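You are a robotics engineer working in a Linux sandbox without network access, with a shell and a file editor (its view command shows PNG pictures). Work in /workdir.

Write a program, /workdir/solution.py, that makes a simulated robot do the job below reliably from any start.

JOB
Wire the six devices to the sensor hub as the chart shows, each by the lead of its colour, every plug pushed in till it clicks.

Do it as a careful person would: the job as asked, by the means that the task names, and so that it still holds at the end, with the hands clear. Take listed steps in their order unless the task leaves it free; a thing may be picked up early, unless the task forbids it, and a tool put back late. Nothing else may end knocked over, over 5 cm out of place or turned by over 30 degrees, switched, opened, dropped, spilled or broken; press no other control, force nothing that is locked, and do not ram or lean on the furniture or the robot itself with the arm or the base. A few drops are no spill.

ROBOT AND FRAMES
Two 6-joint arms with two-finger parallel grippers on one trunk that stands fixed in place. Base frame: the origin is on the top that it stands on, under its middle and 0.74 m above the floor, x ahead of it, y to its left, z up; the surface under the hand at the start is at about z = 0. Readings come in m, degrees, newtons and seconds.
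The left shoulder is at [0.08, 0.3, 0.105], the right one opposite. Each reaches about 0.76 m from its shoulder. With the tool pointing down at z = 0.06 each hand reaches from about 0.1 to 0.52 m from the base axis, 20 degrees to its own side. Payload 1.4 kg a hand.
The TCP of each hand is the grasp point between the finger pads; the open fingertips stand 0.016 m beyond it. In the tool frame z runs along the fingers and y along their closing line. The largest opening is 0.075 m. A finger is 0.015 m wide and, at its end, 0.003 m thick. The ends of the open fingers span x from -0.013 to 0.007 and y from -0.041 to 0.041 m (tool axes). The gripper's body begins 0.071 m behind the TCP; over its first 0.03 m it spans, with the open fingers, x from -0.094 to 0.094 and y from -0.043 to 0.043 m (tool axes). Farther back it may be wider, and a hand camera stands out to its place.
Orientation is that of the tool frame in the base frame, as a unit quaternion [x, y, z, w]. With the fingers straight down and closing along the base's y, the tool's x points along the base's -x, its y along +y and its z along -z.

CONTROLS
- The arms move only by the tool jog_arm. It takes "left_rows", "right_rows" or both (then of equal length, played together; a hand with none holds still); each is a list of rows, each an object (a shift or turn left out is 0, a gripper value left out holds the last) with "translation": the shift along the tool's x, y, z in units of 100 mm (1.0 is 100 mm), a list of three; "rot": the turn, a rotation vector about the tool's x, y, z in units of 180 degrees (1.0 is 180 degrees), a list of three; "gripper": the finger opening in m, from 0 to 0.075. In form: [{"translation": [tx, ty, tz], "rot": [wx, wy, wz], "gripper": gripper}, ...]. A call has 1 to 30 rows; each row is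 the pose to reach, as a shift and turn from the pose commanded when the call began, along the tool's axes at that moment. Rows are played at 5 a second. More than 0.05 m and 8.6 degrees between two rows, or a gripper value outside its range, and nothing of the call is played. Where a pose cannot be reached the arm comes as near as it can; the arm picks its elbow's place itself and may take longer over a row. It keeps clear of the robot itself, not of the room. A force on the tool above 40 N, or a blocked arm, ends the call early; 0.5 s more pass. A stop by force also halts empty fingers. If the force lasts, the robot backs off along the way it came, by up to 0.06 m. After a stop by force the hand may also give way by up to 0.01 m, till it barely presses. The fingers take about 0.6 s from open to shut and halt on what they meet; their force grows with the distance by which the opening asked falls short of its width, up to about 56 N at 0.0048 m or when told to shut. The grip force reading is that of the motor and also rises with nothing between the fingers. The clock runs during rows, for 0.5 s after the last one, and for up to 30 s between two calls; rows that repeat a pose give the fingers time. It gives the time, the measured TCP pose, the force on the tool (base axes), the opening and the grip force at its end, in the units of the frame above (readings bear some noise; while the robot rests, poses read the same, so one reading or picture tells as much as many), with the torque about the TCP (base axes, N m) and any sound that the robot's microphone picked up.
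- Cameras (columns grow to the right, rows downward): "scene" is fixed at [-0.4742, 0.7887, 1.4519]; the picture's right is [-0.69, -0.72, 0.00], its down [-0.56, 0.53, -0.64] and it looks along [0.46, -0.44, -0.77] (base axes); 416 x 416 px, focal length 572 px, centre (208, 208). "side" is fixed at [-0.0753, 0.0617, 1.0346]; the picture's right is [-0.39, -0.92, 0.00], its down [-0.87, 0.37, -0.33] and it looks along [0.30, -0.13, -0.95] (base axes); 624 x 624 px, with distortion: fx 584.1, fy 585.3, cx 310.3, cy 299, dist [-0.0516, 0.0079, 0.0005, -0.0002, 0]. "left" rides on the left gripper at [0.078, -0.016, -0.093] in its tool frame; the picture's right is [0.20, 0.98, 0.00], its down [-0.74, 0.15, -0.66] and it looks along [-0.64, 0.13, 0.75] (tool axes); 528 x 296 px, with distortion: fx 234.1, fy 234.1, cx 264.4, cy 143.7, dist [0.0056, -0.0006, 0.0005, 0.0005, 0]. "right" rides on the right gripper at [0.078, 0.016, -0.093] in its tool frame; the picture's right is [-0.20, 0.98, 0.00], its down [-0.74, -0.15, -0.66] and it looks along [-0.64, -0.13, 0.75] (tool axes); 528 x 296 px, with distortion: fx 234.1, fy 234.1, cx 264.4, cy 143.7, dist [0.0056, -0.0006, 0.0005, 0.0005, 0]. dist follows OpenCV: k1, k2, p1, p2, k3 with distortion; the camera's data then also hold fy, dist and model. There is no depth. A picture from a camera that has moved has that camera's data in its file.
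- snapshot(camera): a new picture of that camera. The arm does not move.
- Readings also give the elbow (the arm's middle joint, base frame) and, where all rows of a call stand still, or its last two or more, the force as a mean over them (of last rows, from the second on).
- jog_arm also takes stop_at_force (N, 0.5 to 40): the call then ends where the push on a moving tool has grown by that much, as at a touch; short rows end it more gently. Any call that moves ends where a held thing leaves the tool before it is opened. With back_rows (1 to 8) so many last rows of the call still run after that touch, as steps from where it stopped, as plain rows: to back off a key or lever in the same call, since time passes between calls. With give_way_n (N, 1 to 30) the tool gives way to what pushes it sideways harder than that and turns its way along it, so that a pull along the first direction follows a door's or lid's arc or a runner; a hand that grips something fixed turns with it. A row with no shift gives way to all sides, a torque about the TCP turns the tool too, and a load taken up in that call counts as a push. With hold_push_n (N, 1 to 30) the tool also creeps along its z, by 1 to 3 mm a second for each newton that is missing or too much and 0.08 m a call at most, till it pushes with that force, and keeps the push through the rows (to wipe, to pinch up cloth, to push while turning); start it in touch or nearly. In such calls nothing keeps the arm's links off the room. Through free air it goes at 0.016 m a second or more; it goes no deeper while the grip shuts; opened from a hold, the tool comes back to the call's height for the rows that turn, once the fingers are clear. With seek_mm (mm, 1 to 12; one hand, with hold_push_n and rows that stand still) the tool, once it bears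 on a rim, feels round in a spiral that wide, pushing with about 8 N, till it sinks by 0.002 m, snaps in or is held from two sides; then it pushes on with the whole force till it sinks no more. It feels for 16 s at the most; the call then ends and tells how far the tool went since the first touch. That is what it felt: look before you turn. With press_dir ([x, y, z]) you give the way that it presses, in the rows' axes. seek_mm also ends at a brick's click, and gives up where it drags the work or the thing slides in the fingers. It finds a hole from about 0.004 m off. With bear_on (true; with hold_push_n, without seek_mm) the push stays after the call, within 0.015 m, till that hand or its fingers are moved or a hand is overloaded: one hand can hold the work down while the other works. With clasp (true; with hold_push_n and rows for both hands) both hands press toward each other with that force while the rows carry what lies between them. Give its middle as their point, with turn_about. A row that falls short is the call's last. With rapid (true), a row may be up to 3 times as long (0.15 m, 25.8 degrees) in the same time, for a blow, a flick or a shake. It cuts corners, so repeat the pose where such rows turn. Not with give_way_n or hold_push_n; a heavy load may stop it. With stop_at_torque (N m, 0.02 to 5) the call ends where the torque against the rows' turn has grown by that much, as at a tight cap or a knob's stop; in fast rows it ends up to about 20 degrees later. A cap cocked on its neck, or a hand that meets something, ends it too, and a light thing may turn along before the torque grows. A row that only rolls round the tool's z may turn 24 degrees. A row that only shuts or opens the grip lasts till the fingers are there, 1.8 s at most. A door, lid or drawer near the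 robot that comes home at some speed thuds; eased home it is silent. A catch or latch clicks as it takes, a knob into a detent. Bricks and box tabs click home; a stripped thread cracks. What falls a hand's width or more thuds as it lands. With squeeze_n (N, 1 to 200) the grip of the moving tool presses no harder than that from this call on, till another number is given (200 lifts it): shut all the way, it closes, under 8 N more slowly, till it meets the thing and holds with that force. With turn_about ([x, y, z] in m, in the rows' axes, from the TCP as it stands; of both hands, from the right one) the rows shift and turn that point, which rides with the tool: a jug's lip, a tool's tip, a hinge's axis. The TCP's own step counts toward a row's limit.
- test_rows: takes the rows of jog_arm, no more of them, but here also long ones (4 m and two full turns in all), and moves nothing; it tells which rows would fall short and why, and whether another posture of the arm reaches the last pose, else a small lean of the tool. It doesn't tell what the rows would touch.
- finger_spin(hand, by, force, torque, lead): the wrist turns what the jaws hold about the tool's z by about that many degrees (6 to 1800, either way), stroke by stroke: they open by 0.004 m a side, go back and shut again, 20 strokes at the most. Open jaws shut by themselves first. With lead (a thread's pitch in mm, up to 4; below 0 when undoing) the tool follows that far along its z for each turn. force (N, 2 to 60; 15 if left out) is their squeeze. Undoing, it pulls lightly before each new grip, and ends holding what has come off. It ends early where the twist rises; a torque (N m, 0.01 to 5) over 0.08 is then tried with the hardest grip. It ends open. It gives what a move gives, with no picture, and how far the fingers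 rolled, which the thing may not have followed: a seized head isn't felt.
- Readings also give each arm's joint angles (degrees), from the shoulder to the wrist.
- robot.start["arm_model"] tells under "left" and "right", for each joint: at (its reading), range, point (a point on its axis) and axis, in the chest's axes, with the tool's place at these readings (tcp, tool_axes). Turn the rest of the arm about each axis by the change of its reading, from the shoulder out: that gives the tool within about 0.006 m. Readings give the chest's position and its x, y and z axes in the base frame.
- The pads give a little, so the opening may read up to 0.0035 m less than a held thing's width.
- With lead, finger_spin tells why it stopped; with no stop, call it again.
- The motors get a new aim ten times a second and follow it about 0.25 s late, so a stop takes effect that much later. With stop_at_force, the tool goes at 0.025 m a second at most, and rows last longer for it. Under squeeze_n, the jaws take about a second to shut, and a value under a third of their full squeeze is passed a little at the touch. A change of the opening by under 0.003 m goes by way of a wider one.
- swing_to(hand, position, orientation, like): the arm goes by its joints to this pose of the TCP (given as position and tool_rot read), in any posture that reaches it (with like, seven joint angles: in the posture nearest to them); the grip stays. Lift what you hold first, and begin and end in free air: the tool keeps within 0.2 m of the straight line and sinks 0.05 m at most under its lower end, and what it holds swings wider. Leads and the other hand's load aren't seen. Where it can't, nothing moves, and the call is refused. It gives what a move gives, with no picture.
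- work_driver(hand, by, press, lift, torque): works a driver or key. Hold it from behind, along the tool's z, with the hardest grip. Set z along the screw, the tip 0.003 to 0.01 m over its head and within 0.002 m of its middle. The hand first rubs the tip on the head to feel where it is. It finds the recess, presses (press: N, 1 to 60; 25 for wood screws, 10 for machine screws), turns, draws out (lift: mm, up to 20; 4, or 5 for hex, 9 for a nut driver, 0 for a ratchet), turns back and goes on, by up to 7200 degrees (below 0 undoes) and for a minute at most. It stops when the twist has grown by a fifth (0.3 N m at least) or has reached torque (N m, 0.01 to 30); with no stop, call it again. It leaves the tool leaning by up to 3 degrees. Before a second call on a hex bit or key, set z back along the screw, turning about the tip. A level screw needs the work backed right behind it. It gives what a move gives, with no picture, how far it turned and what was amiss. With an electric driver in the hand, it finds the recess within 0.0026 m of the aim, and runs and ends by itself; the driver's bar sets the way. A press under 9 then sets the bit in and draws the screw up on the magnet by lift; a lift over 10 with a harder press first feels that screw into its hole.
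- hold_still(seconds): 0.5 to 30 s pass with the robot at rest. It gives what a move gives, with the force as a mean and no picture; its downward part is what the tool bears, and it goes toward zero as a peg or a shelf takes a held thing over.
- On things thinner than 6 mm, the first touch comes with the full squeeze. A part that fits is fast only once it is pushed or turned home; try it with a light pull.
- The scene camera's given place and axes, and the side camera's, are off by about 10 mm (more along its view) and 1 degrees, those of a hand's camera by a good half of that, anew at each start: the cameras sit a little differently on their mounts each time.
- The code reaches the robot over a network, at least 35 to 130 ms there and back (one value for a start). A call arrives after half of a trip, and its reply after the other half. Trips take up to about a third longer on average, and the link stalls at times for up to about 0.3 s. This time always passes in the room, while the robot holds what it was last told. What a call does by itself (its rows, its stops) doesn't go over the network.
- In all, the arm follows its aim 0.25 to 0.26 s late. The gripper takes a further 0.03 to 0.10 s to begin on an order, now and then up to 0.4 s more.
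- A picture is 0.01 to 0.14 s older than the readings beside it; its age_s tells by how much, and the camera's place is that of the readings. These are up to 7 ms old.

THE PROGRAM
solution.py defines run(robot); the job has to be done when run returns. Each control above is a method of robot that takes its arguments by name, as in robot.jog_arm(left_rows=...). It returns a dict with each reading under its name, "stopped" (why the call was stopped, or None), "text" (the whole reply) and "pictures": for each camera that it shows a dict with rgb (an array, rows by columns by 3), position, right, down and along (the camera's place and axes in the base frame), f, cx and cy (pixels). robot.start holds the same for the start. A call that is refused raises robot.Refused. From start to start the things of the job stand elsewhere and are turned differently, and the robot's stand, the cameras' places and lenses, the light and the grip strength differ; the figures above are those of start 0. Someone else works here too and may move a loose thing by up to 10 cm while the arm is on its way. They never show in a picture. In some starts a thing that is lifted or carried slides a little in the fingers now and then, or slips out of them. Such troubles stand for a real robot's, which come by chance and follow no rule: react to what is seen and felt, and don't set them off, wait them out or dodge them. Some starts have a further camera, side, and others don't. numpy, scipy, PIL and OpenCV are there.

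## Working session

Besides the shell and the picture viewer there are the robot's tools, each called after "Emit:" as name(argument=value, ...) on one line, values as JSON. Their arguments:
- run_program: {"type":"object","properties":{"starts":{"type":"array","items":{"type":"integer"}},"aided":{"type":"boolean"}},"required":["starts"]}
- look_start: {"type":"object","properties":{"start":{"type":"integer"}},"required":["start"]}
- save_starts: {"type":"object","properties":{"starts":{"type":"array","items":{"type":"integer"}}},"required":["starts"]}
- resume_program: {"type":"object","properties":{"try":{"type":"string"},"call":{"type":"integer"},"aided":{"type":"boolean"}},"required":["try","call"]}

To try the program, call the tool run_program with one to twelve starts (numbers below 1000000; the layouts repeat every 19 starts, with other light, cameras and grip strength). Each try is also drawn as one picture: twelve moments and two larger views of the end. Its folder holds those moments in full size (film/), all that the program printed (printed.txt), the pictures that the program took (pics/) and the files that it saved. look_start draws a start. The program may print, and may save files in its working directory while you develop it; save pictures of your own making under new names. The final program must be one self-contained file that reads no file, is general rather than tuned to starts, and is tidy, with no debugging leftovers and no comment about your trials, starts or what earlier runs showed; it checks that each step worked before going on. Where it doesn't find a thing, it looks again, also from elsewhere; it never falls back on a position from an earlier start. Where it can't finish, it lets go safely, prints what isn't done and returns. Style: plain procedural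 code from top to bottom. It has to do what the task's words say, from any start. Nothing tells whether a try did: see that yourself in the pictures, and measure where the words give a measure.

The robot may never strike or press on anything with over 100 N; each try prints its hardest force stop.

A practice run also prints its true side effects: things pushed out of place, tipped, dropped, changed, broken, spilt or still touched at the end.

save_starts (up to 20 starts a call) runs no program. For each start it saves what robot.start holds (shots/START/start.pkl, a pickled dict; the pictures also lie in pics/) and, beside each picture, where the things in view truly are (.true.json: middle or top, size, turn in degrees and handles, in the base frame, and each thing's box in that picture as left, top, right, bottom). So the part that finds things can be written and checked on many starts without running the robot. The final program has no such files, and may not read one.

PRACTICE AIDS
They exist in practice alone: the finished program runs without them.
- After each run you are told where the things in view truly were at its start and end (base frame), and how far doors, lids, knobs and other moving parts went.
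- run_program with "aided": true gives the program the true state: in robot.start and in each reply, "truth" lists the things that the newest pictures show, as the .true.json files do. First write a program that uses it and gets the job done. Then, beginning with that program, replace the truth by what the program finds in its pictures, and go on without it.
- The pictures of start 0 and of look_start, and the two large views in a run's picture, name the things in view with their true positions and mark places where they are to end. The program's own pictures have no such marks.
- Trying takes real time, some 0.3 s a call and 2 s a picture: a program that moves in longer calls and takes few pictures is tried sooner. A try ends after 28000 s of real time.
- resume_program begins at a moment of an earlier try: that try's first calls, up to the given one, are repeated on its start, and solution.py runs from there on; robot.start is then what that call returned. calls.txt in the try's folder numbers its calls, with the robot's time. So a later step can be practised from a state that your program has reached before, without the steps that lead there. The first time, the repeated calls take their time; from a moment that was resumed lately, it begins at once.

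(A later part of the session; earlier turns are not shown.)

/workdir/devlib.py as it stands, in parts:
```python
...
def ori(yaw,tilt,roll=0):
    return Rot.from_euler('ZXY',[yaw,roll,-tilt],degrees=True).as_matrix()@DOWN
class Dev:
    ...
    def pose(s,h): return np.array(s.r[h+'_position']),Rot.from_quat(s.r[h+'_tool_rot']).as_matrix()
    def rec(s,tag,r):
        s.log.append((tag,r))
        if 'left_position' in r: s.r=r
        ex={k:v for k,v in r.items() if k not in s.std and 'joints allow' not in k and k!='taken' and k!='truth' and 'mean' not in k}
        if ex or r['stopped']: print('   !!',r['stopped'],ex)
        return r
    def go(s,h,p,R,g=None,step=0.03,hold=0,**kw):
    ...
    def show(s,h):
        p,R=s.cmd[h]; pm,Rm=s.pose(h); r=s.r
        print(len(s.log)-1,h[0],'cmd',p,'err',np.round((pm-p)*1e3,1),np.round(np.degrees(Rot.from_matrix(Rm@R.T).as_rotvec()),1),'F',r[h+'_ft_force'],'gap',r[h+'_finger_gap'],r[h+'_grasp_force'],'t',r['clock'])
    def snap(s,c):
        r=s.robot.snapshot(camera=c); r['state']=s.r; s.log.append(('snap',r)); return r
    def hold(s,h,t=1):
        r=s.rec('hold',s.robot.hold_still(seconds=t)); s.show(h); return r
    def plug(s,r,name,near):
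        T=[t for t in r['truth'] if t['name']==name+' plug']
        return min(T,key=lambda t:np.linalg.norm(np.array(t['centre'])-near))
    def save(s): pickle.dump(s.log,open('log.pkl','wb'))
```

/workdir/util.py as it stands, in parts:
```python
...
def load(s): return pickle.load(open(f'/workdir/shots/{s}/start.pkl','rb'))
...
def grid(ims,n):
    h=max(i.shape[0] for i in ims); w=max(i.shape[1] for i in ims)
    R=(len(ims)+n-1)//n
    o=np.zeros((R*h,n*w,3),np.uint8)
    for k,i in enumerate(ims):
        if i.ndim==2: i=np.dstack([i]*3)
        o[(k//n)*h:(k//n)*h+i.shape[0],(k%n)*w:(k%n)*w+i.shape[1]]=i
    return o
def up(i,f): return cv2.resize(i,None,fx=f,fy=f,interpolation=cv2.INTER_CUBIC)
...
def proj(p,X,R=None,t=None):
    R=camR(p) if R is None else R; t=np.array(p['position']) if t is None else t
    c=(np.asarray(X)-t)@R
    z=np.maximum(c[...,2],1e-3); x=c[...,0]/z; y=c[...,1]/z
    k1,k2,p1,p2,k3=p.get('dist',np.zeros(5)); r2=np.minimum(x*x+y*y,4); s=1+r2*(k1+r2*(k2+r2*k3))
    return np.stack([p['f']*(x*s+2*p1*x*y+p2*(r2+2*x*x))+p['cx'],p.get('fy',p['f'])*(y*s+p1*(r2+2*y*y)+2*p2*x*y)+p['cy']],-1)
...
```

```bash
cd /workdir; cat vis.py; cat vis2.py; cat ba_common.py; cat ba3.py
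```

```text
from util import *
from scipy import ndimage as ndi
def ring_template(mm):
    n=int(round(10.5/mm)); r=np.hypot(*np.mgrid[-n:n+1,-n:n+1])*mm
    T=np.clip((r-3.2)/1.2+.5,0,1)*np.clip((8.4-r)/1.2+.5,0,1)
    return T.astype(np.float32),(r<9.6).astype(np.float32)
def ncc(g,T,M):
    T0=(T-(T*M).sum()/M.sum())*M; T0/=np.linalg.norm(T0)
    num=cv2.filter2D(g,-1,T0); m=cv2.filter2D(g,-1,M); v=cv2.filter2D(g*g,-1,M)-m*m/M.sum()
    return num/np.sqrt(np.maximum(v,0)+M.sum()*25)
def sockets(p,xf=0.48,R=None,t=None,thr=0.62):
    mm=0.75
    ys=np.arange(0.55,-0.55,-mm*1e-3); zs=np.arange(0.085,-0.015,-mm*1e-3)
    y,z=np.meshgrid(ys,zs); X=np.stack([y*0+xf,y,z],-1)
    g=warp(p,X,R,t).astype(np.float32).mean(2)
    S=np.max([ncc(g,*ring_template(mm*s)) for s in (0.85,0.93,1,1.08,1.17)],0)
    out=[]
    for i,j in zip(*np.nonzero((S>thr)&(S==ndi.maximum_filter(S,21)))):
        if not(0<i<len(zs)-1 and 0<j<len(ys)-1): continue
        di=(S[i-1,j]-S[i+1,j])/(2*(S[i-1,j]-2*S[i,j]+S[i+1,j])); dj=(S[i,j-1]-S[i,j+1])/(2*(S[i,j-1]-2*S[i,j]+S[i,j+1]))
        Q=X[i,j]-np.array([0,dj,di])*mm*1e-3
        out.append((Q,proj(p,Q,R,t),S[i,j]))
    return sorted(out,key=lambda o:-o[0][1])
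if __name__=='__main__':
  for run in ('002','003'):
    L=pickle.load(open(f'runs/{run}_start8/log.pkl','rb'))
    for k,(t,r) in enumerate(L):
        for c,p in r['pictures'].items():
            if c in('left','right'): print(k,c,' '.join('%.0f,%.0f(%.2f)'%(Q[1]*1e3,Q[2]*1e3,s) for Q,uv,s in sockets(p,thr=0.55)))
from util import *
from scipy import ndimage as ndi
from scipy.optimize import least_squares
MM=1e-3
HUES={'orange':(25,0.80),'yellow':(50,0.76),'green':(132,0.60),'blue':(223,0.73),'purple':(268,0.59)}
COLOURED=np.array([[-35,-25,2.1],[-25,-21.3,3.0],[-21.3,-17.6,3.6],[-17.6,-14,4.15],[-14,7.5,7.0]])*MM
METAL=np.array([[7.5,16,6.9],[16,24.5,2.4]])*MM
def pixel_rays(p):
    h,w=p['rgb'].shape[:2]
    K=np.array([[p['f'],0,p['cx']],[0,p.get('fy',p['f']),p['cy']],[0,0,1]])
    uv=np.mgrid[:h,:w][::-1].reshape(2,-1).T.astype(np.float64)
    n=cv2.undistortPoints(uv[:,None],K,np.array(p.get('dist',np.zeros(5)),float))[:,0]
    r=np.c_[n,np.ones(len(n))]
    return (r/np.linalg.norm(r,axis=1,keepdims=True)).reshape(h,w,3)
def lead_maps(rgb,table):
    img=cv2.GaussianBlur(rgb.astype(np.float32),(0,0),0.5)+2
    lum=img.mean(2)
    plain=table&(np.ptp(img,axis=2)<0.3*img.max(2))
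    level=np.percentile(lum[plain],70)
    good=plain&(lum>0.6*level)&(img.max(2)<252)
    if good.sum()<500: good=plain
    white=np.median((img/lum[...,None])[good],axis=0)
    img=img/white
    hsv=cv2.cvtColor((img/255).astype(np.float32),cv2.COLOR_RGB2HSV)
    hue,sat,val=hsv[...,0],hsv[...,1],hsv[...,2]*255/level
    maps={}
    for name,(h0,s0) in HUES.items():
        off=np.abs((hue-h0+180)%360-180)
        maps[name]=np.clip((14-off)/4,0,1)*np.clip((sat/s0-0.1)/0.8,0,1)*np.clip((val-0.1)/0.06,0,1)
    vivid=ndi.binary_dilation((sat>0.27)&(val>0.12),iterations=2)
    soft=cv2.GaussianBlur(img,(0,0),0.7)+6
    blue=np.log(2*soft[...,2]/(soft[...,0]+soft[...,1]))
    w=(table&~vivid&(val>0.45)&(np.abs(blue)<0.05)).astype(np.float32)
    blue-=cv2.GaussianBlur(blue*w,(0,0),18)/(cv2.GaussianBlur(w,(0,0),18)+0.01)
    maps['grey']=np.clip((blue-0.015)/0.085,0,1)*~vivid*np.clip((val-0.25)/0.08,0,1)
    return maps,val,vivid
def outline(rays,eye,centre,axis,parts):
    w=eye-centre; wa=w@axis; wp=w-wa*axis
    ra=rays@axis; sin2=np.maximum(1-ra*ra,1e-6); sin=np.sqrt(sin2); cos=np.maximum(np.abs(ra),1e-3)
    dot=rays@wp
    d2=np.maximum(wp@wp-dot*dot/sin2,1e-12); s0=wa-dot/sin2*ra
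    lo,hi,rad=(parts[:,k,None] for k in range(3))
    out=np.abs(s0-(lo+hi)/2)-(hi-lo)/2
    e=np.maximum(out,0)*sin/cos
    radial=np.sqrt(d2+e*e)
    sd=(radial-rad)*radial/np.sqrt(d2+(e/cos)**2)
    return np.maximum(sd,out*sin-rad*cos).min(0)
def plug_picture(rays,eye,centre,axis,blur):
    body=outline(rays,eye,centre,axis,COLOURED); metal=outline(rays,eye,centre,axis,METAL)
    seen=body if (centre-eye)@axis>0 else np.maximum(body,-metal)
    return 1/(1+np.exp(np.clip(seen/blur,-30,30))),body,metal
def heading(yaw,pitch=0.0): return np.array([np.cos(yaw)*np.cos(pitch),np.sin(yaw)*np.cos(pitch),np.sin(pitch)])
def make_view(p,R=None,t=None,xmax=0.47):
    R=camR(p) if R is None else R; t=np.array(p['position']) if t is None else t
    rays=pixel_rays(p)@R.T
    rng=(0.007-t[2])/np.minimum(rays[...,2],-1e-3); X=t+rays*rng[...,None]
    table=(X[...,0]<xmax)&(X[...,0]>0.05)&(np.abs(X[...,1])<0.56)&(rng<0.6)
    maps,val,vivid=lead_maps(p['rgb'],table)
    return dict(p=p,R=R,t=t,rays=rays,rng=rng,X=X,table=table,maps=maps,val=val,vivid=vivid)
def find_plugs(v,colour,hidden):
    m=v['maps'][colour]*~hidden; f=v['p']['f']; eye=v['t']
    mask=cv2.GaussianBlur(m.astype(np.float32),(0,0),1.0)>0.5
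    cosv=(v['rays']@v['R'][:,2])
    thick=ndi.distance_transform_edt(mask)*v['rng']*cosv/f
    peaks=(thick>0.0042)&(thick<0.012)&(thick==ndi.maximum_filter(thick,9))&v['table']
    found=[]; tried=[]
    for i,j in sorted(zip(*np.nonzero(peaks)),key=lambda k:-thick[k]):
        c0=v['X'][i,j]; dist=v['rng'][i,j]; ray=v['rays'][i,j]
        if any(r@ray>np.cos(0.010/dist) for r in tried): continue
        tried.append(ray)
        near=(v['rays']@ray>np.cos(0.042/dist))&~hidden
        blur=0.55*dist/f*cosv[i,j]
        rays=v['rays'][near]; obs=m[near]
        k=max(1,len(obs)//1200); r2,o2=rays[::k],obs[::k]
        def fitness(c,yaw):
            pic,body,metal=plug_picture(r2,eye,c,heading(yaw),2*blur)
            return (pic*(2*o2-1)).sum()-0.5*(o2*(metal<0)*(body>0)).sum()
        yaws=np.radians(np.arange(0,360,12))
        sc=np.array([[fitness(c0+heading(a)*s,a) for s in (0,0.003,0.007)] for a in yaws])
        best=None
        top=sc.max(1)
        for n in [n for n in np.argsort(-top) if top[n]>=max(top[n-1],top[(n+1)%30])][:2]:
            x=np.r_[c0+heading(yaws[n])*(0,0.003,0.007)[sc[n].argmax()],yaws[n]]
            for _ in range(2):
                pic,body,metal=plug_picture(rays,eye,x[:3],heading(x[3]),blur)
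                use=np.minimum(body,metal)<0.004; ru,ou=rays[use],obs[use]
                if use.sum()<40: break
                def res(x): return np.r_[plug_picture(ru,eye,x[:3],heading(x[3]),blur)[0]-ou,(x[2]-0.007)/0.015]
                x=least_squares(res,x,x_scale=[MM,MM,MM,0.05],loss='soft_l1',f_scale=0.4,max_nfev=12).x
            else:
                pic,body,metal=plug_picture(rays,eye,x[:3],heading(x[3]),blur)
                use=np.minimum(body,metal)<0.004
                if pic.sum()<20: continue
                miss=((pic-obs)[use]**2).sum()/pic.sum()
                allpic=plug_picture(v['rays'][(v['rays']@ray>np.cos(0.042/dist))],eye,x[:3],heading(x[3]),blur)[0].sum()
                ends=proj(v['p'],x[:3]+np.outer([-0.024,0.016],heading(x[3])),v['R'],eye)
                inside=(ends>2).all() and (ends<np.array(m.shape[::-1])-3).all()
                cand=dict(c=x[:3],yaw=x[3],miss=miss,shown=pic.sum()/allpic*inside,uv=proj(v['p'],x[:3],v['R'],eye),dist=dist)
                if best is None or miss<best['miss']: best=cand
        if best: found.append(best)
    out=[]
    for c in sorted(found,key=lambda c:c['miss']):
        if all(np.linalg.norm(c['uv']-o['uv'])*c['dist']/f>0.009 for o in out): out.append(c)
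    return out
def finger_mask(v):
    dark=(v['val']<0.45)&~v['vivid']
    dark=ndi.binary_opening(dark,iterations=2)
    lab,_=ndi.label(dark); keep=np.unique(lab[-1,200:330]); keep=keep[keep>0]
    return ndi.binary_dilation(np.isin(lab,keep),iterations=1)
if __name__=='__main__':
    from a5 import views; import time, sys
    from vis import sockets
    for s in (8,1,2,6,13):
        V,T,st0=views(f'005_start{s}'); D=[]; ims=[]; t0=time.time()
        for c,p,st in V:
            v=make_view(p,xmax=0.46); hid=finger_mask(v); im=p['rgb'].copy(); im[hid]//=2; P=[]
            for col in v['maps']:
                for d in find_plugs(v,col,hid):
                    d['col']=col; P.append(d)
                    e=proj(p,d['c']+np.outer([-0.014,0.025],heading(d['yaw']))).astype(int)
                    cv2.arrowedLine(im,tuple(e[0]),tuple(e[1]),(255,0,0) if d['miss']<0.15 else (0,0,0),1); cv2.putText(im,'%.2f'%d['miss'],(e[0][0]+5,e[0][1]),0,0.4,(0,0,0))
            ims.append(im); D.append((c,{k:x for k,x in p.items() if k!='rgb'},st[c+'_joint angles'],st[c+'_position'],st[c+'_tool_rot'],P,sockets(p,thr=0.77)))
        print(s,(time.time()-t0)/len(V))
        pickle.dump((D,T,st0['arm_model']),open(f'det{s}.pkl','wb'))
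        save(f'd{s}',grid([ims[i] for i in (4,5,6,7,13,14,15,16,22,23,24,25)],3))
from util import *; from kin import IDX
def axes(m,q):
    R=np.eye(3); t=np.zeros(3); P=[];A=[]
    for i in IDX:
        a=np.array(m['axis'][i]); a=a/np.linalg.norm(a); p=np.array(m['point'][i])
        P.append(R@p+t+[0,0,.105]); A.append(R@a)
        Ri=Rot.from_rotvec(a*np.radians(q[i]-m['at'][i])).as_matrix()
        t=R@(p-Ri@p)+t; R=R@Ri
    return np.array(P),np.array(A)
def rod(w): return cv2.Rodrigues(np.asarray(w,float))[0]
def prep(v):
    com=v['P'][5]+v['Rt']@[0,0,0.02]
    v['lev']=np.einsum('ij,ij->i',np.cross(com-v['P'],[0,0,-1]),v['A'])/np.array([1,.3,.3,.1,.1,.1])
    v['J']=np.cross(v['A'],v['pt']-v['P']); v['Rc']=camR(v['p']); v['tc']=np.array(v['p']['position'])
def cam(v,a):
    if 'J' not in v: prep(v)
    dq=a[6:12]+a[12:18]*v['lev']
    w=dq@v['A']+v['Rt']@a[18:21]+a[27:30]; d=dq@v['J']+v['Rt']@a[21:24]+a[24:27]
    E=rod(w)
    return E@rod(v['Rt']@a[3:6])@v['Rc'],v['pt']+d+E@(v['tc']-v['pt']+v['Rt']@a[:3])
d=np.radians
def SG(dq=0,fl=0,tr=0,tt=0,wt=0,wr=0): return np.r_[[.004]*3,[d(.4)]*3,[d(dq)]*6,0,[d(fl)]*4,0,[d(tr)]*3,[tt*0]*3,[wt]*3,[d(wr)]*3]
def show(a): print('   cam',(a[:3]*1e3).round(1),np.degrees(a[3:6]).round(1),'dq',np.degrees(a[6:12]).round(1),'flex',np.degrees(a[13:17]).round(1),*(['tool',np.degrees(a[18:21]).round(1),'w',(a[24:27]*1e3).round(1),np.degrees(a[27:30]).round(1)] if a[18:].any() else []))
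from util import *; from kin import *
from vis2 import heading
import sys
from ba_common import *
def load_det(s):
    D,T,AM=pickle.load(open(f'det{s}.pkl','rb')); V=[]
    for c,p,q,pt,qt,P,S in D:
        v=dict(c=c,p=p,q=q,pt=np.array(pt),Rt=Rot.from_quat(qt).as_matrix(),S=np.array([u for _,u,_ in S]).reshape(-1,2),PX=[],Puv=[])
        v['P'],v['A']=axes(AM[c],q)
        for d in P:
            if d['miss']>0.12 or d['shown']<0.95 or d['dist']>0.35: continue
            t=[t for t in T if t['name']==d['col']+' plug']
            if not t: continue
            t=min(t,key=lambda t:np.linalg.norm(t['centre']-d['c']))
            if np.linalg.norm(t['centre']-d['c'])<0.022: v['PX'].append(t['centre']); v['Puv'].append(d['uv'])
        v['PX']=np.array(v['PX']).reshape(-1,3); v['Puv']=np.array(v['Puv']).reshape(-1,2); V.append(v)
    return V
NOM=np.r_[0.28625,0.19625,0.10625,0.10625-0.09-0.0425*np.arange(6)+0.09-0.0,0,0,0]
NOM=np.r_[0.10625+0.09*np.array([3,2,1]),0.10625-0.0425*np.arange(6),-0.10625-0.09*np.array([1,2,3])]
def socks(g): return np.stack([g[0]-np.sin(g[3])*(NOM+g[4:16]),g[1]+NOM+g[4:16],g[2]+0*NOM],1)
def fit(V,sig,g0=None,x0=None):
    sig=np.array(sig); on=sig>0; n=on.sum()
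    def un(x):
        a={}
        for k,c in enumerate(('left','right')): a[c]=np.zeros(len(sig)); a[c][on]=x[k*n:k*n+n]*sig[on]
        return a,x[2*n:]
    def res(x,parts=False):
        a,g=un(x); r=[];r2=[]
        for v in V:
            R,t=cam(v,a[v['c']])
            r.append((proj(v['p'],v['PX'],R,t)-v['Puv']).ravel())
            if g0 is not None: r2.append((proj(v['p'],socks(g)[v['idx']],R,t)-v['Suv']).ravel())
        if parts: return r,r2
        return np.r_[np.concatenate(r)/0.7,np.concatenate(r2)/0.4 if r2 else [],x[:2*n],g[4:]/0.002]
    o=least_squares(res,np.r_[np.zeros(2*n),g0 if g0 is not None else []],loss='soft_l1',x_scale='jac',max_nfev=15)
    return un(o.x),res(o.x,True)
def associate(V,a):
    best=None
    C=[cam(v,a[v['c']]) for v in V]
    for x in np.arange(0.40,0.56,0.005):
        for y in np.arange(-0.12,0.12,0.005):
            S=socks(np.r_[x,y,0.035,np.zeros(13)]); sc=0
            for v,(R,t) in zip(V[4:8]+V[22:26],C[4:8]+C[22:26]):
                if len(v['S']): sc+=np.exp(-np.linalg.norm(proj(v['p'],S,R,t)[None]-v['S'][:,None],axis=2).min(1)**2/100).sum()
            if best is None or sc>best[0]: best=(sc,x,y)
    g=np.r_[best[1],best[2],0.035,np.zeros(13)]; assign(V,a,g,16); return g
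def assign(V,a,g,tol):
    for v in V:
        R,t=cam(v,a[v['c']]); d=np.linalg.norm(proj(v['p'],socks(g),R,t)[None]-v['S'][:,None],axis=2)
        ok=d.min(1)<tol if len(d) else np.zeros(0,bool); v['idx']=d.argmin(1)[ok] if len(d) else np.zeros(0,int); v['Suv']=v['S'][ok]
if __name__=='__main__':
  for s in map(int,sys.argv[1:]):
    V=load_det(s)
    (a,_),_=fit(V,SG(dq=2)); g=associate(V,a)
    (a,g),_=fit(V,SG(dq=2,fl=1),g); assign(V,a,g,8)
    pickle.dump((V,a,g),open(f'ba{s}.pkl','wb'))
    for name,sig in (('dq',SG(dq=2)),('dq+flex',SG(dq=2,fl=1)),('all',SG(dq=2,fl=1,tr=2,tt=.003,wt=.005,wr=1))):
        (a,g),(r,r2)=fit(V,sig,g)
        print('==',s,name,'plug med',np.median(abs(np.concatenate(r))).round(2),'sock med,rms',np.median(abs(np.concatenate(r2))).round(2),np.concatenate(r2).std().round(2),'rail',g[:4],(g[4:]*1e3).round(1))
        for c in a: show(a[c])
```

View /workdir/start0/pics/000_side.png

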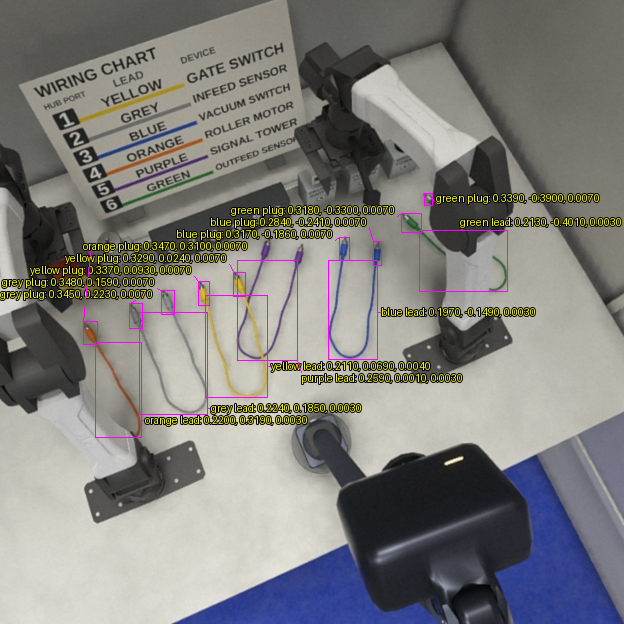

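```bash
cd /workdir; cat runs/003_start8/calls.txt | cut -c1-150 | head -50; cat runs/003_start8/printed.txt | cut -c1-200| head -60; ls runs runs/003_start8 runs/004_start8; cat solution.py | tail -40
```

```text
1 1.4 s jog_arm
2 2.8 s jog_arm
3 5.3 s jog_arm
4 5.4 s snapshot
5 9.7 s jog_arm
6 9.8 s snapshot
7 15.4 s jog_arm
8 15.6 s snapshot
9 17.6 s jog_arm
10 17.7 s snapshot
11 19.2 s jog_arm
12 19.3 s snapshot
13 19.5 s snapshot
14 20.7 s jog_arm
15 21.9 s jog_arm
16 23.2 s jog_arm
17 24.4 s jog_arm
18 24.7 s snapshot
19 24.8 s snapshot
20 26.1 s jog_arm
21 28.1 s jog_arm
22 28.2 s snapshot
23 28.4 s snapshot
24 30.0 s jog_arm
25 30.2 s snapshot
26 30.3 s snapshot
27 32.4 s jog_arm
28 32.5 s snapshot
29 34.3 s jog_arm
30 34.5 s snapshot
31 36.5 s jog_arm
32 36.6 s snapshot
33 38.7 s jog_arm
34 38.8 s snapshot
35 40.4 s jog_arm
36 40.5 s snapshot
37 42.6 s jog_arm
38 42.8 s snapshot
39 45.4 s jog_arm
40 45.5 s snapshot
41 47.6 s jog_arm
42 47.7 s snapshot
43 50.3 s jog_arm
44 50.5 s snapshot
45 54.5 s jog_arm
46 54.6 s snapshot
47 56.9 s jog_arm
48 57.0 s snapshot
49 57.2 s snapshot
1 l cmd [0.3  0.3  0.15] err [-2.2 -1.2 -0.3] [-0.5  0.9  0.4] F [2.3, -0.8, 0.8] gap 0.0 43.7 t 1.4
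2 r cmd [ 0.3  -0.3   0.15] err [-2.8  1.6  0. ] [ 0.5  0.9 -0.3] F [1.8, 0.7, 0.9] gap 0.0 39.0 t 2.8
3 l cmd [0.27 0.47 0.17] err [ 0.8 -0.9 -1.5] [-0.3 -0.5  0.4] F [-2.9, -2.3, -2.3] gap 0.0139 0.1 t 5.3
5 l cmd [0.27 0.47 0.17] err [-0.2 -1.4 -1.2] [-0.4  0.2 -0.5] F [2.7, 2.3, 1.8] gap 0.0139 0.1 t 9.7
7 l cmd [0.27 0.36 0.1 ] err [-2.3  0.2 -1.5] [-0.4  0.7  0.8] F [2.1, 0.8, 1.8] gap 0.03 0.1 t 15.4
{'name': 'orange plug', 'centre': [0.359, 0.316, 0.007], 'size': [0.014, 0.014, 0.05], 'yaw': -114.0, 'tilt': 90, 'foot_top_z': [0.0, 0.014]}
9 l cmd [0.352  0.3191 0.0427] err [-1.4 -1.9 -0.9] [-0.3  0.3 -0.6] F [-2.7, -0.6, 0.5] gap 0.03 0.0 t 17.6
11 l cmd [0.352  0.3191 0.0247] err [-0.6 -1.9  0.8] [-0.2  0.1 -0.5] F [-0.4, 0.9, 2.0] gap 0.03 0.0 t 19.2
14 l cmd [0.352  0.3191 0.0207] err [-0.  -1.9  1.4] [-0.2  0.1 -0.5] F [-0.2, 1.3, 1.0] gap 0.03 0.0 t 20.7
15 l cmd [0.352  0.3191 0.0167] err [-0.9 -1.7  0.5] [-0.2  0.1 -0.5] F [0.3, -0.3, 2.1] gap 0.03 0.0 t 21.9
16 l cmd [0.352  0.3191 0.0127] err [-1.5 -1.3  1.2] [-0.3  0.3 -0.5] F [-1.6, 1.1, 7.7] gap 0.03 0.1 t 23.2
17 l cmd [0.352  0.3191 0.0087] err [-2.  -2.3  4.1] [-0.8  0.3 -0.2] F [-7.4, 4.3, 21.4] gap 0.03 0.7 t 24.4
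20 l cmd [0.352  0.3191 0.0127] err [-1.5 -2.3  1. ] [-0.8  0.1 -0.3] F [-5.8, 2.8, 8.0] gap 0.03 0.6 t 26.1
21 l cmd [0.352  0.3191 0.0127] err [-1.3 -2.8  1. ] [-1.   0.2 -0.2] F [-5.5, 0.1, 6.2] gap 0.0127 56.8 t 28.1
   plug in tool [-1.9 -0.3  9.6] -27.0 90 [-0.001, 0.015] [0.357, 0.313, 0.007]
24 l cmd [0.352  0.3191 0.0527] err [ 0.6 -1.2 -0.7] [-0.3 -0.   0.1] F [-0.2, -0.1, -3.0] gap 0.0127 57.2 t 30.0
   plug in tool [-1.1 -0.  10.6] -26.0 90 [0.037, 0.052] [0.359, 0.315, 0.044]
27 l cmd [0.42  0.36  0.045] err [-3.  -1.7 -1.5] [-0.4  0.6 -0.6] F [-3.5, -1.4, -0.4] gap 0.0127 56.3 t 32.4
   plug in tool [-0.7 -1.2  9.6] -4.0 89 [0.028, 0.044] [0.423, 0.357, 0.036]
29 l cmd [0.42  0.27  0.045] err [-2.1 -0.5 -1.2] [-0.3  0.6 -0.6] F [2.0, 0.2, 0.8] gap 0.0127 57.2 t 34.3
   plug in tool [ 0.8 -0.4 10.1] -4.0 88 [0.027, 0.044] [0.423, 0.269, 0.035]
31 l cmd [0.42  0.18  0.045] err [ 0.1 -1.1  0.6] [-0.4 -0.3 -0.6] F [-3.0, 2.3, -1.4] gap 0.0127 57.1 t 36.5
   plug in tool [ 1.5  0.2 10.7] -4.0 88 [0.027, 0.044] [0.425, 0.179, 0.036]
33 l cmd [0.42  0.27  0.045] err [-1.9  0.7 -1.3] [-0.2  0.6  0.5] F [3.2, -0.2, 0.5] gap 0.0127 56.8 t 38.7
   plug in tool [0.9 0.3 9.9] -3.0 88 [0.026, 0.044] [0.423, 0.271, 0.035]
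35 l cmd [0.42  0.27  0.065] err [0.9 0.1 0.3] [ 0.2 -0.4  0.5] F [-2.1, -1.0, -1.1] gap 0.0127 56.6 t 40.4
   plug in tool [ 1.2 -0.2  9.7] -4.0 79 [0.043, 0.068] [0.424, 0.27, 0.056]
37 l cmd [0.42  0.27  0.065] err [-2.3 -0.9 -2.1] [-0.5  0.8  0. ] F [3.4, -0.2, 0.0] gap 0.0127 57.1 t 42.6
   plug in tool [ 1.  -0.  10.1] -2.0 98 [0.044, 0.066] [0.424, 0.269, 0.055]
39 l cmd [0.42 0.08 0.06] err [-0.2 -0.9  1.1] [-0.2 -0.3 -0.5] F [-3.0, 3.1, -1.6] gap 0.0127 56.8 t 45.4
   plug in tool [ 3.6  1.  12.3] -4.0 88 [0.04, 0.058] [0.424, 0.08, 0.049]
41 l cmd [0.42 0.08 0.06] err [-0.9  2.7 -2.3] [ 1.1  0.4 -0.1] F [3.4, -2.4, 0.0] gap 0.0127 57.2 t 47.6
   plug in tool [ 2.8  1.9 11. ] -4.0 89 [0.038, 0.056] [0.423, 0.081, 0.047]
43 l cmd [0.36 0.12 0.07] err [0.9 0.4 1.2] [ 0.1 -0.6  0.3] F [-4.3, 1.4, -0.5] gap 0.0127 57.2 t 50.3
   plug in tool [ 1.  -1.4 12.2] -6.0 54 [0.038, 0.079] [0.36, 0.119, 0.059]
45 r cmd [ 0.36 -0.1   0.06] err [-1.1 -2.4 -1.5] [-0.6  0.5 -0.6] F [-2.7, -1.4, -0.9] gap 0.075 0.0 t 54.5
47 r cmd [0.37 0.02 0.05] err [-0.4  2.1  1.9] [ 0.6 -0.3  0.5] F [-2.9, -2.3, 0.1] gap 0.075 0.0 t 56.9
runs:
002_start8
003_start8
004_start8
005_start1
005_start13
005_start2
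005_start6
005_start8

runs/003_start8:
calls.txt
film
film.png
log.pkl
pics
printed.txt
solution.py

runs/004_start8:
calls.txt
film
film.png
log.pkl
pics
printed.txt
solution.py
    def pose(s,h): return np.array(s.r[h+'_position']),Rot.from_quat(s.r[h+'_tool_rot']).as_matrix()
    def rec(s,tag,r):
        s.log.append((tag,r))
        if 'left_position' in r: s.r=r
        ex={k:v for k,v in r.items() if k not in s.std and 'joints allow' not in k and k!='taken' and k!='truth' and 'mean' not in k}
        if ex or r['stopped']: print('   !!',r['stopped'],ex)
        return r
    def go(s,h,p,R,g=None,step=0.03,hold=0,**kw):
        p0,R0=s.cmd[h]; p=np.array(p,float)
        d=R0.T@(p-p0); w=Rot.from_matrix(R0.T@R).as_rotvec()
        n=int(max(1,np.ceil(np.linalg.norm(d)/step),np.ceil(np.degrees(np.linalg.norm(w))/6)))
        rows=[dict(translation=list(d*min(k,n)/n*10),rot=list(w*min(k,n)/n/np.pi)) for k in range(1,n+1+hold)]
        if g is not None:
            for r in rows: r['gripper']=g
        r=s.rec('go',s.robot.jog_arm(**{h+'_rows':rows},**kw)); s.cmd[h]=(p,R)
        r['cmd']=(h,p,R)
        s.show(h)
        if r['stopped'] or 'out of reach' in r['text']: s.cmd[h]=s.pose(h)
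        return r
    def show(s,h):
        p,R=s.cmd[h]; pm,Rm=s.pose(h); r=s.r
        print(len(s.log)-1,h[0],'cmd',p,'err',np.round((pm-p)*1e3,1),np.round(np.degrees(Rot.from_matrix(Rm@R.T).as_rotvec()),1),'F',r[h+'_ft_force'],'gap',r[h+'_finger_gap'],r[h+'_grasp_force'],'t',r['clock'])
    def snap(s,c):
        r=s.robot.snapshot(camera=c); r['state']=s.r; s.log.append(('snap',r)); return r
    def hold(s,h,t=1):
        r=s.rec('hold',s.robot.hold_still(seconds=t)); s.show(h); return r
    def plug(s,r,name,near):
        T=[t for t in r['truth'] if t['name']==name+' plug']
        return min(T,key=lambda t:np.linalg.norm(np.array(t['centre'])-near))
    def save(s): pickle.dump(s.log,open('log.pkl','wb'))
def run(robot):
    D=Dev(robot)
    for h,s in(('left',1),('right',-1)):
        D.go(h,(0.30,s*0.30,0.15),ori(0,5))
    for h,s in(('left',1),('right',-1)):
        for g in (0.075,0.04,0.02,0.004):
            D.go(h,(0.30,s*0.30,0.15),ori(0,5),g=g,hold=4); D.snap(h)
        for x,y,z,yaw,tilt,roll in [(0.33,0.36,0.13,0,5,0),(0.33,0.20,0.13,0,5,0),(0.33,0.06,0.13,0,10,0),(0.30,0.05,0.07,0,25,0),(0.40,0.03,0.06,0,35,-20),(0.40,0.12,0.05,0,37,0),(0.40,0.22,0.05,0,37,0),(0.40,0.33,0.05,0,37,0),(0.40,0.25,0.05,0,37,-25),(0.33,0.33,0.06,-30,35,0),(0.33,0.18,0.06,30,35,0),(0.30,0.15,0.06,-30,30,0),(0.28,0.25,0.07,0,30,15),(0.30,0.32,0.14,0,5,0)]:
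            D.go(h,(x,s*y,z),ori(s*yaw,tilt,s*roll),hold=4,step=0.04); D.snap(h)
    D.save()
```

```bash
cd /workdir; python3 - <<'E'
import pickle,numpy as np
V,a,g=pickle.load(open('ba8.pkl','rb')); print(g[:4],(g[4:]*1e3).round(1))
E
tail -32 runs/004_start8/solution.py; cat runs/004_start8/printed.txt | cut -c1-160 | head -30
```

```text
[ 0.46767233 -0.03747221  0.03604028  0.00322713] [-4.9 -4.7 -2.3 -1.4 -1.  -1.  -0.3  0.2  0.4 -0.2  0.6  1.1]
    def snap(s,c):
        r=s.robot.snapshot(camera=c); r['state']=s.r; s.log.append(('snap',r)); return r
    def hold(s,h,t=1):
        r=s.rec('hold',s.robot.hold_still(seconds=t)); s.show(h); return r
    def plug(s,r,name,near):
        T=[t for t in r['truth'] if t['name']==name+' plug']
        return min(T,key=lambda t:np.linalg.norm(np.array(t['centre'])-near))
    def save(s): pickle.dump(s.log,open('log.pkl','wb'))
def run(robot):
    D=Dev(robot); h='left'
    D.hold(h,0.5)
    def rep(snap=False):
        r=D.snap(h) if snap else D.r; p,Rm=D.pose(h); t=D.plug(r,'orange',p)
        print('      plug',t['centre'],'in tool',np.round(Rm.T@(np.array(t['centre'])-p)*1e3,1),t['yaw']+90,t['tilt'])
        return np.array(t['centre'])
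    R=ori(3.5,36.5)
    S=np.array([0.471,0.159,0.032])
    off=R@np.array([0.0015,0.0002,0.0107])
    def at(d,y=0,z=0): return S+[d-0.025,y,z]-off
    D.go(h,(0.40,0.25,0.06),R)
    D.go(h,at(-0.03),R,hold=3); rep(True)
    D.go(h,at(-0.01),R,hold=3); rep(True)
    for y,z in [(0.008,0),(0.006,0),(0.004,0),(0.003,0),(0.002,0),(0,0.008),(0,0.005),(0,0.003),(-0.006,0),(-0.004,0),(-0.002,0),(0,-0.006),(0,-0.003)]:
        print('offset',y,z)
        D.go(h,at(-0.008,y,z),R,hold=2); rep()
        D.go(h,at(0.007,y,z),R,step=0.003,hold=2); rep()
        D.go(h,at(-0.008,y,z),R,step=0.005)
    D.go(h,at(-0.008),R,hold=2); rep()
    for d in (0.0,0.004,0.008,0.012,0.016,0.02,0.024):
        D.go(h,at(d),R,step=0.002,hold=2); rep()
    rep(True); D.snap('side')
    D.save()
1 l cmd [0.3527 0.3179 0.0519] err [0.  0.  0.1] [0. 0. 0.] F [0.1, 0.0, -2.0] gap 0.0127 56.7 t 31.1
2 l cmd [0.4  0.25 0.06] err [-3.9 -0.5 -2. ] [ 0.1  0.8 -2.4] F [-2.3, 0.5, -0.2] gap 0.0127 57.4 t 32.8
3 l cmd [0.4109 0.1585 0.0415] err [-4.2  1.2 -2. ] [ 0.3  0.6 -0.9] F [-2.9, 1.2, -0.4] gap 0.0127 57.3 t 34.8
      plug [0.411, 0.161, 0.029] in tool [ 2.6  1.  11.1] -1.0 89
5 l cmd [0.4309 0.1585 0.0415] err [-3.1  2.9 -0.8] [0.3 0.1 0.3] F [-3.8, 0.7, 0.2] gap 0.0127 57.1 t 36.4
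      plug [0.432, 0.162, 0.031] in tool [ 2.4  0.3 10.3] 1.0 89
offset 0.008 0
7 l cmd [0.4329 0.1665 0.0415] err [-3.7  2.9 -2.3] [0.5 0.5 0.3] F [0.3, -1.2, -0.3] gap 0.0127 57.0 t 37.8
      plug [0.434, 0.17, 0.029] in tool [ 2.1  0.2 11.1] 0.0 89
8 l cmd [0.4479 0.1665 0.0415] err [-7.2  2.7 -1.5] [0.5 0.8 0.3] F [-10.1, 2.0, 2.4] gap 0.0127 56.9 t 40.1
      plug [0.445, 0.17, 0.03] in tool [ 2.3  0.4 10.7] 0.0 89
9 l cmd [0.4329 0.1665 0.0415] err [-2.2  1.6 -2.1] [ 0.4  0.6 -0.3] F [2.5, -0.6, -0.1] gap 0.0127 57.3 t 41.5
offset 0.006 0
10 l cmd [0.4329 0.1645 0.0415] err [-3.1  2.  -2.2] [ 0.5  0.6 -0.6] F [2.5, -1.2, -0.7] gap 0.0127 56.8 t 42.8
      plug [0.435, 0.169, 0.029] in tool [ 1.7  2.1 11.5] 0.0 89
11 l cmd [0.4479 0.1645 0.0415] err [-7.   1.9 -1.6] [0.5 1.  0. ] F [-8.4, 2.0, 0.9] gap 0.0127 57.1 t 45.0
      plug [0.445, 0.167, 0.03] in tool [ 2.4  0.3 10.5] 0.0 88
12 l cmd [0.4329 0.1645 0.0415] err [-3.1  0.6 -1.9] [ 0.5  0.7 -0.7] F [3.6, -0.1, -1.0] gap 0.0127 57.0 t 46.5
offset 0.004 0
13 l cmd [0.4329 0.1625 0.0415] err [-3.8  1.8 -2.1] [ 0.4  0.7 -0.7] F [1.1, -0.3, -1.1] gap 0.0127 57.0 t 47.8
      plug [0.434, 0.166, 0.028] in tool [ 2.6  1.4 12.2] -1.0 89
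14 l cmd [0.4479 0.1625 0.0415] err [-6.7  1.1 -1.6] [ 0.3  1.  -0.2] F [-7.3, 2.5, 0.3] gap 0.0127 57.0 t 50.0
      plug [0.445, 0.164, 0.03] in tool [ 2.6  0.1 10.3] 0.0 88
15 l cmd [0.4329 0.1625 0.0415] err [-3.1  1.2 -2.3] [ 0.3  0.9 -0.9] F [4.5, -2.3, -0.5] gap 0.0127 57.3 t 51.5
offset 0.003 0
16 l cmd [0.4329 0.1615 0.0415] err [-3.7  1.4 -2.6] [ 0.4  0.7 -0.7] F [4.2, -1.6, -0.6] gap 0.0127 57.1 t 52.7
      plug [0.434, 0.165, 0.028] in tool [ 2.4  1.8 11.7] -1.0 89
17 l cmd [0.4479 0.1615 0.0415] err [-6.6  1.9 -1.6] [ 0.3  1.  -0.1] F [-8.4, 1.9, 0.5] gap 0.0127 57.2 t 55.0
      plug [0.445, 0.163, 0.03] in tool [ 2.8 -0.7 10.2] 0.0 88
18 l cmd [0.4329 0.1615 0.0415] err [-3.2  1.1 -2.3] [ 0.4  0.9 -0.8] F [4.0, -0.8, -0.6] gap 0.0127 57.2 t 56.4
```

```bash
cd /workdir; cat > devlib2.py <<'E'
def tip(D,h,col,snap=False,say=True):
    r=D.snap(h) if snap else D.r; p,Rm=D.pose(h); t=D.plug(r,col,p)
    if say: print('      plug',t['centre'],'in tool',np.round(Rm.T@(np.array(t['centre'])-p)*1e3,1),t['yaw']+90,t['tilt'])
    return np.array(t['centre'])
def aim(D,h,col,c,R,n=3):
    for k in range(n):
        e=np.array(c)-tip(D,h,col,say=False)
        if abs(e[1:]).max()<0.0006 and abs(e[0])<0.002: break
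        D.go(h,D.cmd[h][0]+e,R,hold=2)
    tip(D,h,col)
def seek(D,h,mm,push,n=3,d=(1,0,0),**kw):
    R=D.cmd[h][1]
    r=D.rec('seek',D.robot.jog_arm(**{h+'_rows':[{}]*n},hold_push_n=push,press_dir=list(R.T@np.array(d,float)),**({'seek_mm':mm} if mm else {}),**kw))
    D.show(h); return r
E
cat devlib.py devlib2.py > solution.py; cat >> solution.py <<'E'
def run(robot):
    D=Dev(robot); h='left'
    D.hold(h,0.5)
    R=ori(3.5,36.5)
    D.go(h,(0.40,0.25,0.06),R)
    D.go(h,(0.425,0.155,0.046),R,hold=3); tip(D,h,'orange',True)
    aim(D,h,'orange',(0.440,0.156,0.035),R); D.snap(h)
    r=seek(D,h,5,15); print(r['text']); tip(D,h,'orange',True)
    D.snap('side')
    D.save()
E
```

```text
(no output)
```

Emit:
resume_program(try="003_start8", call=24, aided=true)

```text
start 8: the program ran to its end; ended at 56 s after 10 calls; force stops 0; side effects: sw orange lead a is still touched; picture: runs/006_start8/film.png
truly, at the start (base frame, m): grey lead middle [0.19, 0.064, 0.004]; grey plug middle [0.282, 0.151, 0.007], turned -60.0 degrees; grey plug middle [0.313, 0.095, 0.007], turned -63.0 degrees; yellow lead middle [0.29, 0.042, 0.003]; yellow plug middle [0.412, 0.073, 0.007], turned -91.0 degrees; yellow plug middle [0.412, 0.009, 0.007], turned -91.0 degrees; orange lead middle [0.234, 0.338, 0.003]; orange plug middle [0.359, 0.316, 0.007], turned -114.0 degrees; orange plug middle [0.332, 0.258, 0.007], turned -114.0 degrees; blue lead middle [0.265, -0.192, 0.004]; blue plug middle [0.391, -0.184, 0.008], turned -98.0 degrees; blue plug middle [0.379, -0.245, 0.007], turned -101.0 degrees; green lead middle [0.203, -0.311, 0.003]; green plug middle [0.33, -0.313, 0.007], turned -106.0 degrees; green plug middle [0.312, -0.375, 0.007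], turned -106.0 degrees; purple lead middle [0.299, -0.145, 0.004]
truly, at the end (base frame, m): grey lead middle [0.19, 0.064, 0.004]; grey plug middle [0.282, 0.151, 0.007], turned -60.0 degrees; grey plug middle [0.313, 0.095, 0.007], turned -63.0 degrees; yellow lead middle [0.29, 0.042, 0.003]; yellow plug middle [0.412, 0.073, 0.007], turned -91.0 degrees; yellow plug middle [0.412, 0.009, 0.007], turned -91.0 degrees; orange lead middle [0.314, 0.19, 0.012]; orange plug middle [0.449, 0.158, 0.036], turned -93.0 degrees; orange plug middle [0.401, 0.141, 0.007], turned -94.0 degrees; blue lead middle [0.265, -0.192, 0.004]; blue plug middle [0.391, -0.184, 0.008], turned -98.0 degrees; blue plug middle [0.379, -0.245, 0.007], turned -101.0 degrees; green lead middle [0.203, -0.311, 0.003]; green plug middle [0.33, -0.313, 0.007], turned -106.0 degrees; green plug middle [0.312, -0.375, 0.007], turned -106.0 degrees; purple lead middle [0.299, -0.145, 0.004]
1 l cmd [0.3527 0.3179 0.0519] err [0.  0.  0.1] [0. 0. 0.] F [0.1, 0.0, -2.0] gap 0.0127 56.7 t 31.1
2 l cmd [0.4  0.25 0.06] err [-3.9 -0.5 -2. ] [ 0.1  0.8 -2.4] F [-2.3, 0.5, -0.2] gap 0.0127 57.4 t 32.8
3 l cmd [0.425 0.155 0.046] err [-2.   0.  -0.4] [ 0.  -0.  -0.7] F [-3.2, 1.4, -0.7] gap 0.0127 57.3 t 34.8
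      plug [0.428, 0.156, 0.035] in tool [ 2.3  0.7 11.5] -1.0 89
5 l cmd [0.437 0.155 0.046] err [-1.4  1.  -0.3] [-0.  -0.4 -0. ] F [-3.9, 0.8, 0.0] gap 0.0127 57.1 t 36.2
6 l cmd [0.437 0.155 0.045] err [-1.5  0.7  0.3] [-0.  -0.4 -0. ] F [-3.0, 1.8, 0.0] gap 0.0127 57.5 t 37.5
      plug [0.44, 0.156, 0.035] in tool [ 2.6  0.  10.9] 0.0 90
   !! None {'the left tool went since the first touch': [0.0011, 0.0024, 0.0008]}
8 l cmd [0.437 0.155 0.045] err [9.9 4.3 2.9] [-3.7  1.2 -2.5] F [-14.4, 3.9, -8.2] gap 0.0127 56.5 t 55.4
clock: 55.4
left_position: [0.4469, 0.1593, 0.0479]
left_tool_rot: [-0.018, 0.953, -0.028, 0.302]
left_ft_force: [-14.4, 3.9, -8.2]
left_mean force: [-12.4, 0.03, 1.34]
left_torque: [-0.47, -0.75, -0.13]
left_finger_gap: 0.0127
left_grasp_force: 56.5
left_joint angles: [21.9, 12.4, 0.0, 112.9, 20.7, 100.1, 21.0]
left_elbow: [0.1311, 0.271, 0.3628]
right_position: [0.2993, -0.2991, 0.1499]
right_tool_rot: [0.002, 0.996, 0.003, 0.085]
right_ft_force: [1.2, -0.3, 0.0]
right_mean force: [0.4, 0.21, 0.07]
right_torque: [0.05, 0.02, -0.03]
right_finger_gap: 0.0
right_grasp_force: 39.4
right_joint angles: [-0.1, -6.2, 0.0, 104.0, 72.6, 89.6, 0.2]
right_elbow: [0.0512, -0.3, 0.3671]
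left joints allow a turn about the tool's z of: [140.0, -100.0]
the left tool went since the first touch: [0.0011, 0.0024, 0.0008]
chest position: [0.0001, 0.0, 0.1051]
chest axes: [[1.0, 0.0, -0.0001], [0.0, 1.0, 0.0], [0.0001, 0.0, 1.0]]
      plug [0.449, 0.158, 0.036] in tool [ 5.2 -0.6 11. ] -3.0 88
```

```bash
cd /workdir; ls runs/006_start8/pics runs/006_start8/film; python3 - <<'E'
from util import *
L=pickle.load(open('runs/006_start8/log.pkl','rb'))
ims=[up(r['pictures']['left']['rgb'][20:240,150:400],2.4) for t,r in L if t=='snap' and 'left' in r['pictures']]
s=[r['pictures']['side'] for t,r in L if t=='snap' and 'side' in r['pictures']][0]
u=proj(s,np.array([0.46,0.157,0.04])).astype(int)
ims.append(up(s['rgb'][u[1]-66:u[1]+66,max(0,u[0]-75):u[0]+75],4))
save('t',grid(ims,2))
E
```

```text
runs/006_start8/film:
00_28s.png
01_28s.png
02_35s.png
03_35s.png
04_35s.png
05_35s.png
06_55s.png
07_55s.png
08_55s.png
09_55s.png
10_56s.png
11_56s.png

runs/006_start8/pics:
035_left.json
035_left.png
038_left.json
038_left.png
041_left.json
041_left.png
042_side.json
042_side.png
```

View /workdir/v/t.png

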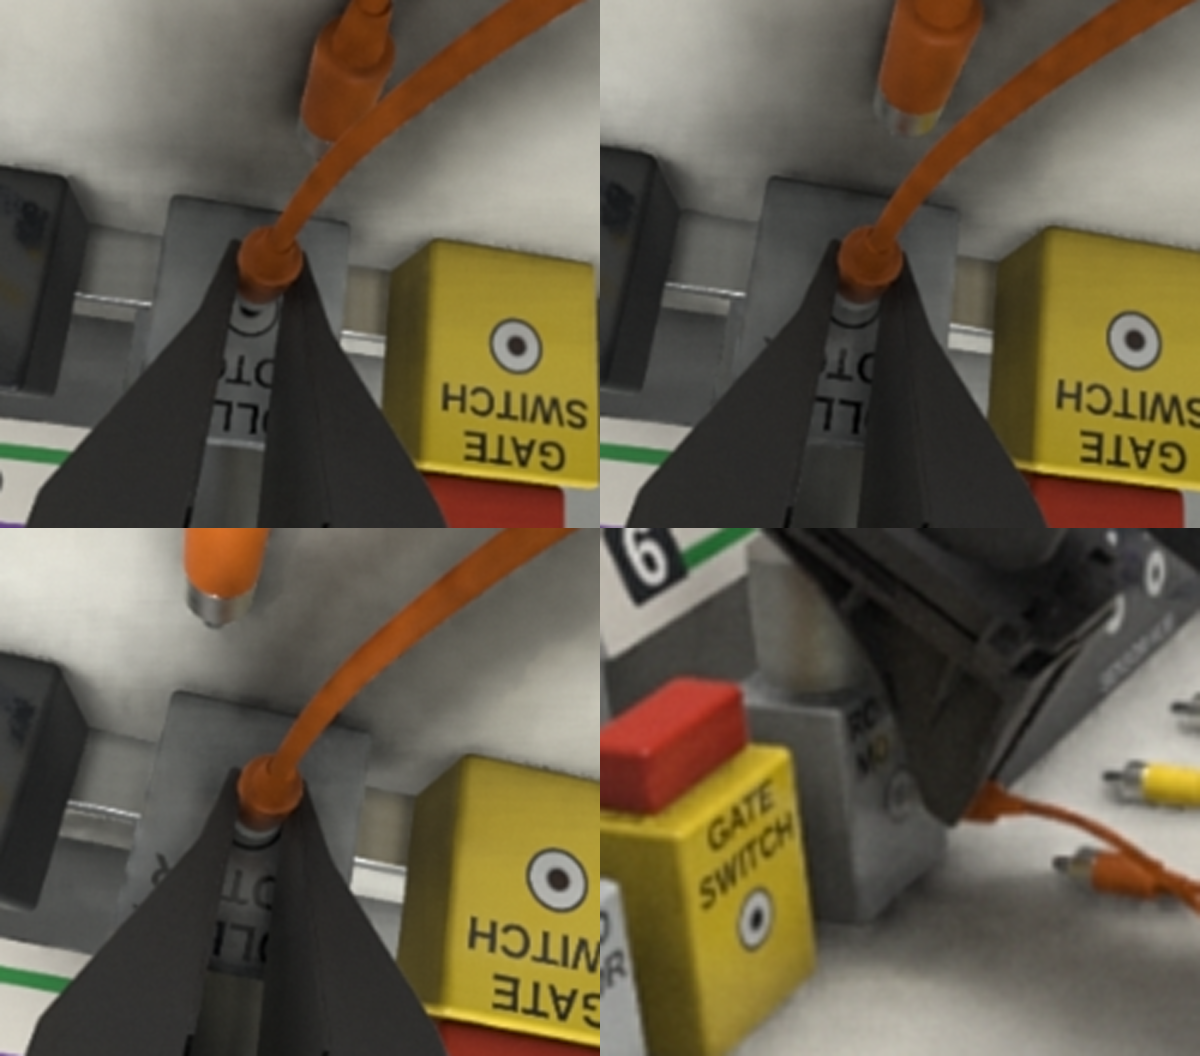

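```bash
cd /workdir; cat devlib.py devlib2.py > solution.py; cat >> solution.py <<'E'
def run(robot):
    D=Dev(robot); h='left'
    D.hold(h,0.5)
    R=ori(3.5,36.5)
    D.go(h,(0.40,0.25,0.06),R)
    D.go(h,(0.415,0.0675,0.046),R,hold=3); tip(D,h,'orange',True)
    D.go('right',(0.40,-0.06,0.06),ori(50,35),g=0.075,hold=2)
    aim(D,h,'orange',(0.436,0.0675,0.035),R); D.snap(h); D.snap('right')
    p=D.cmd[h][0].copy()
    for k in range(1,8):
        r=D.go(h,p+[0.004*k,0,0],R,step=0.002,hold=1); tip(D,h,'orange')
        if k in(3,5,7): D.snap('right'); D.snap(h)
    D.save()
E
```

```text
(no output)
```

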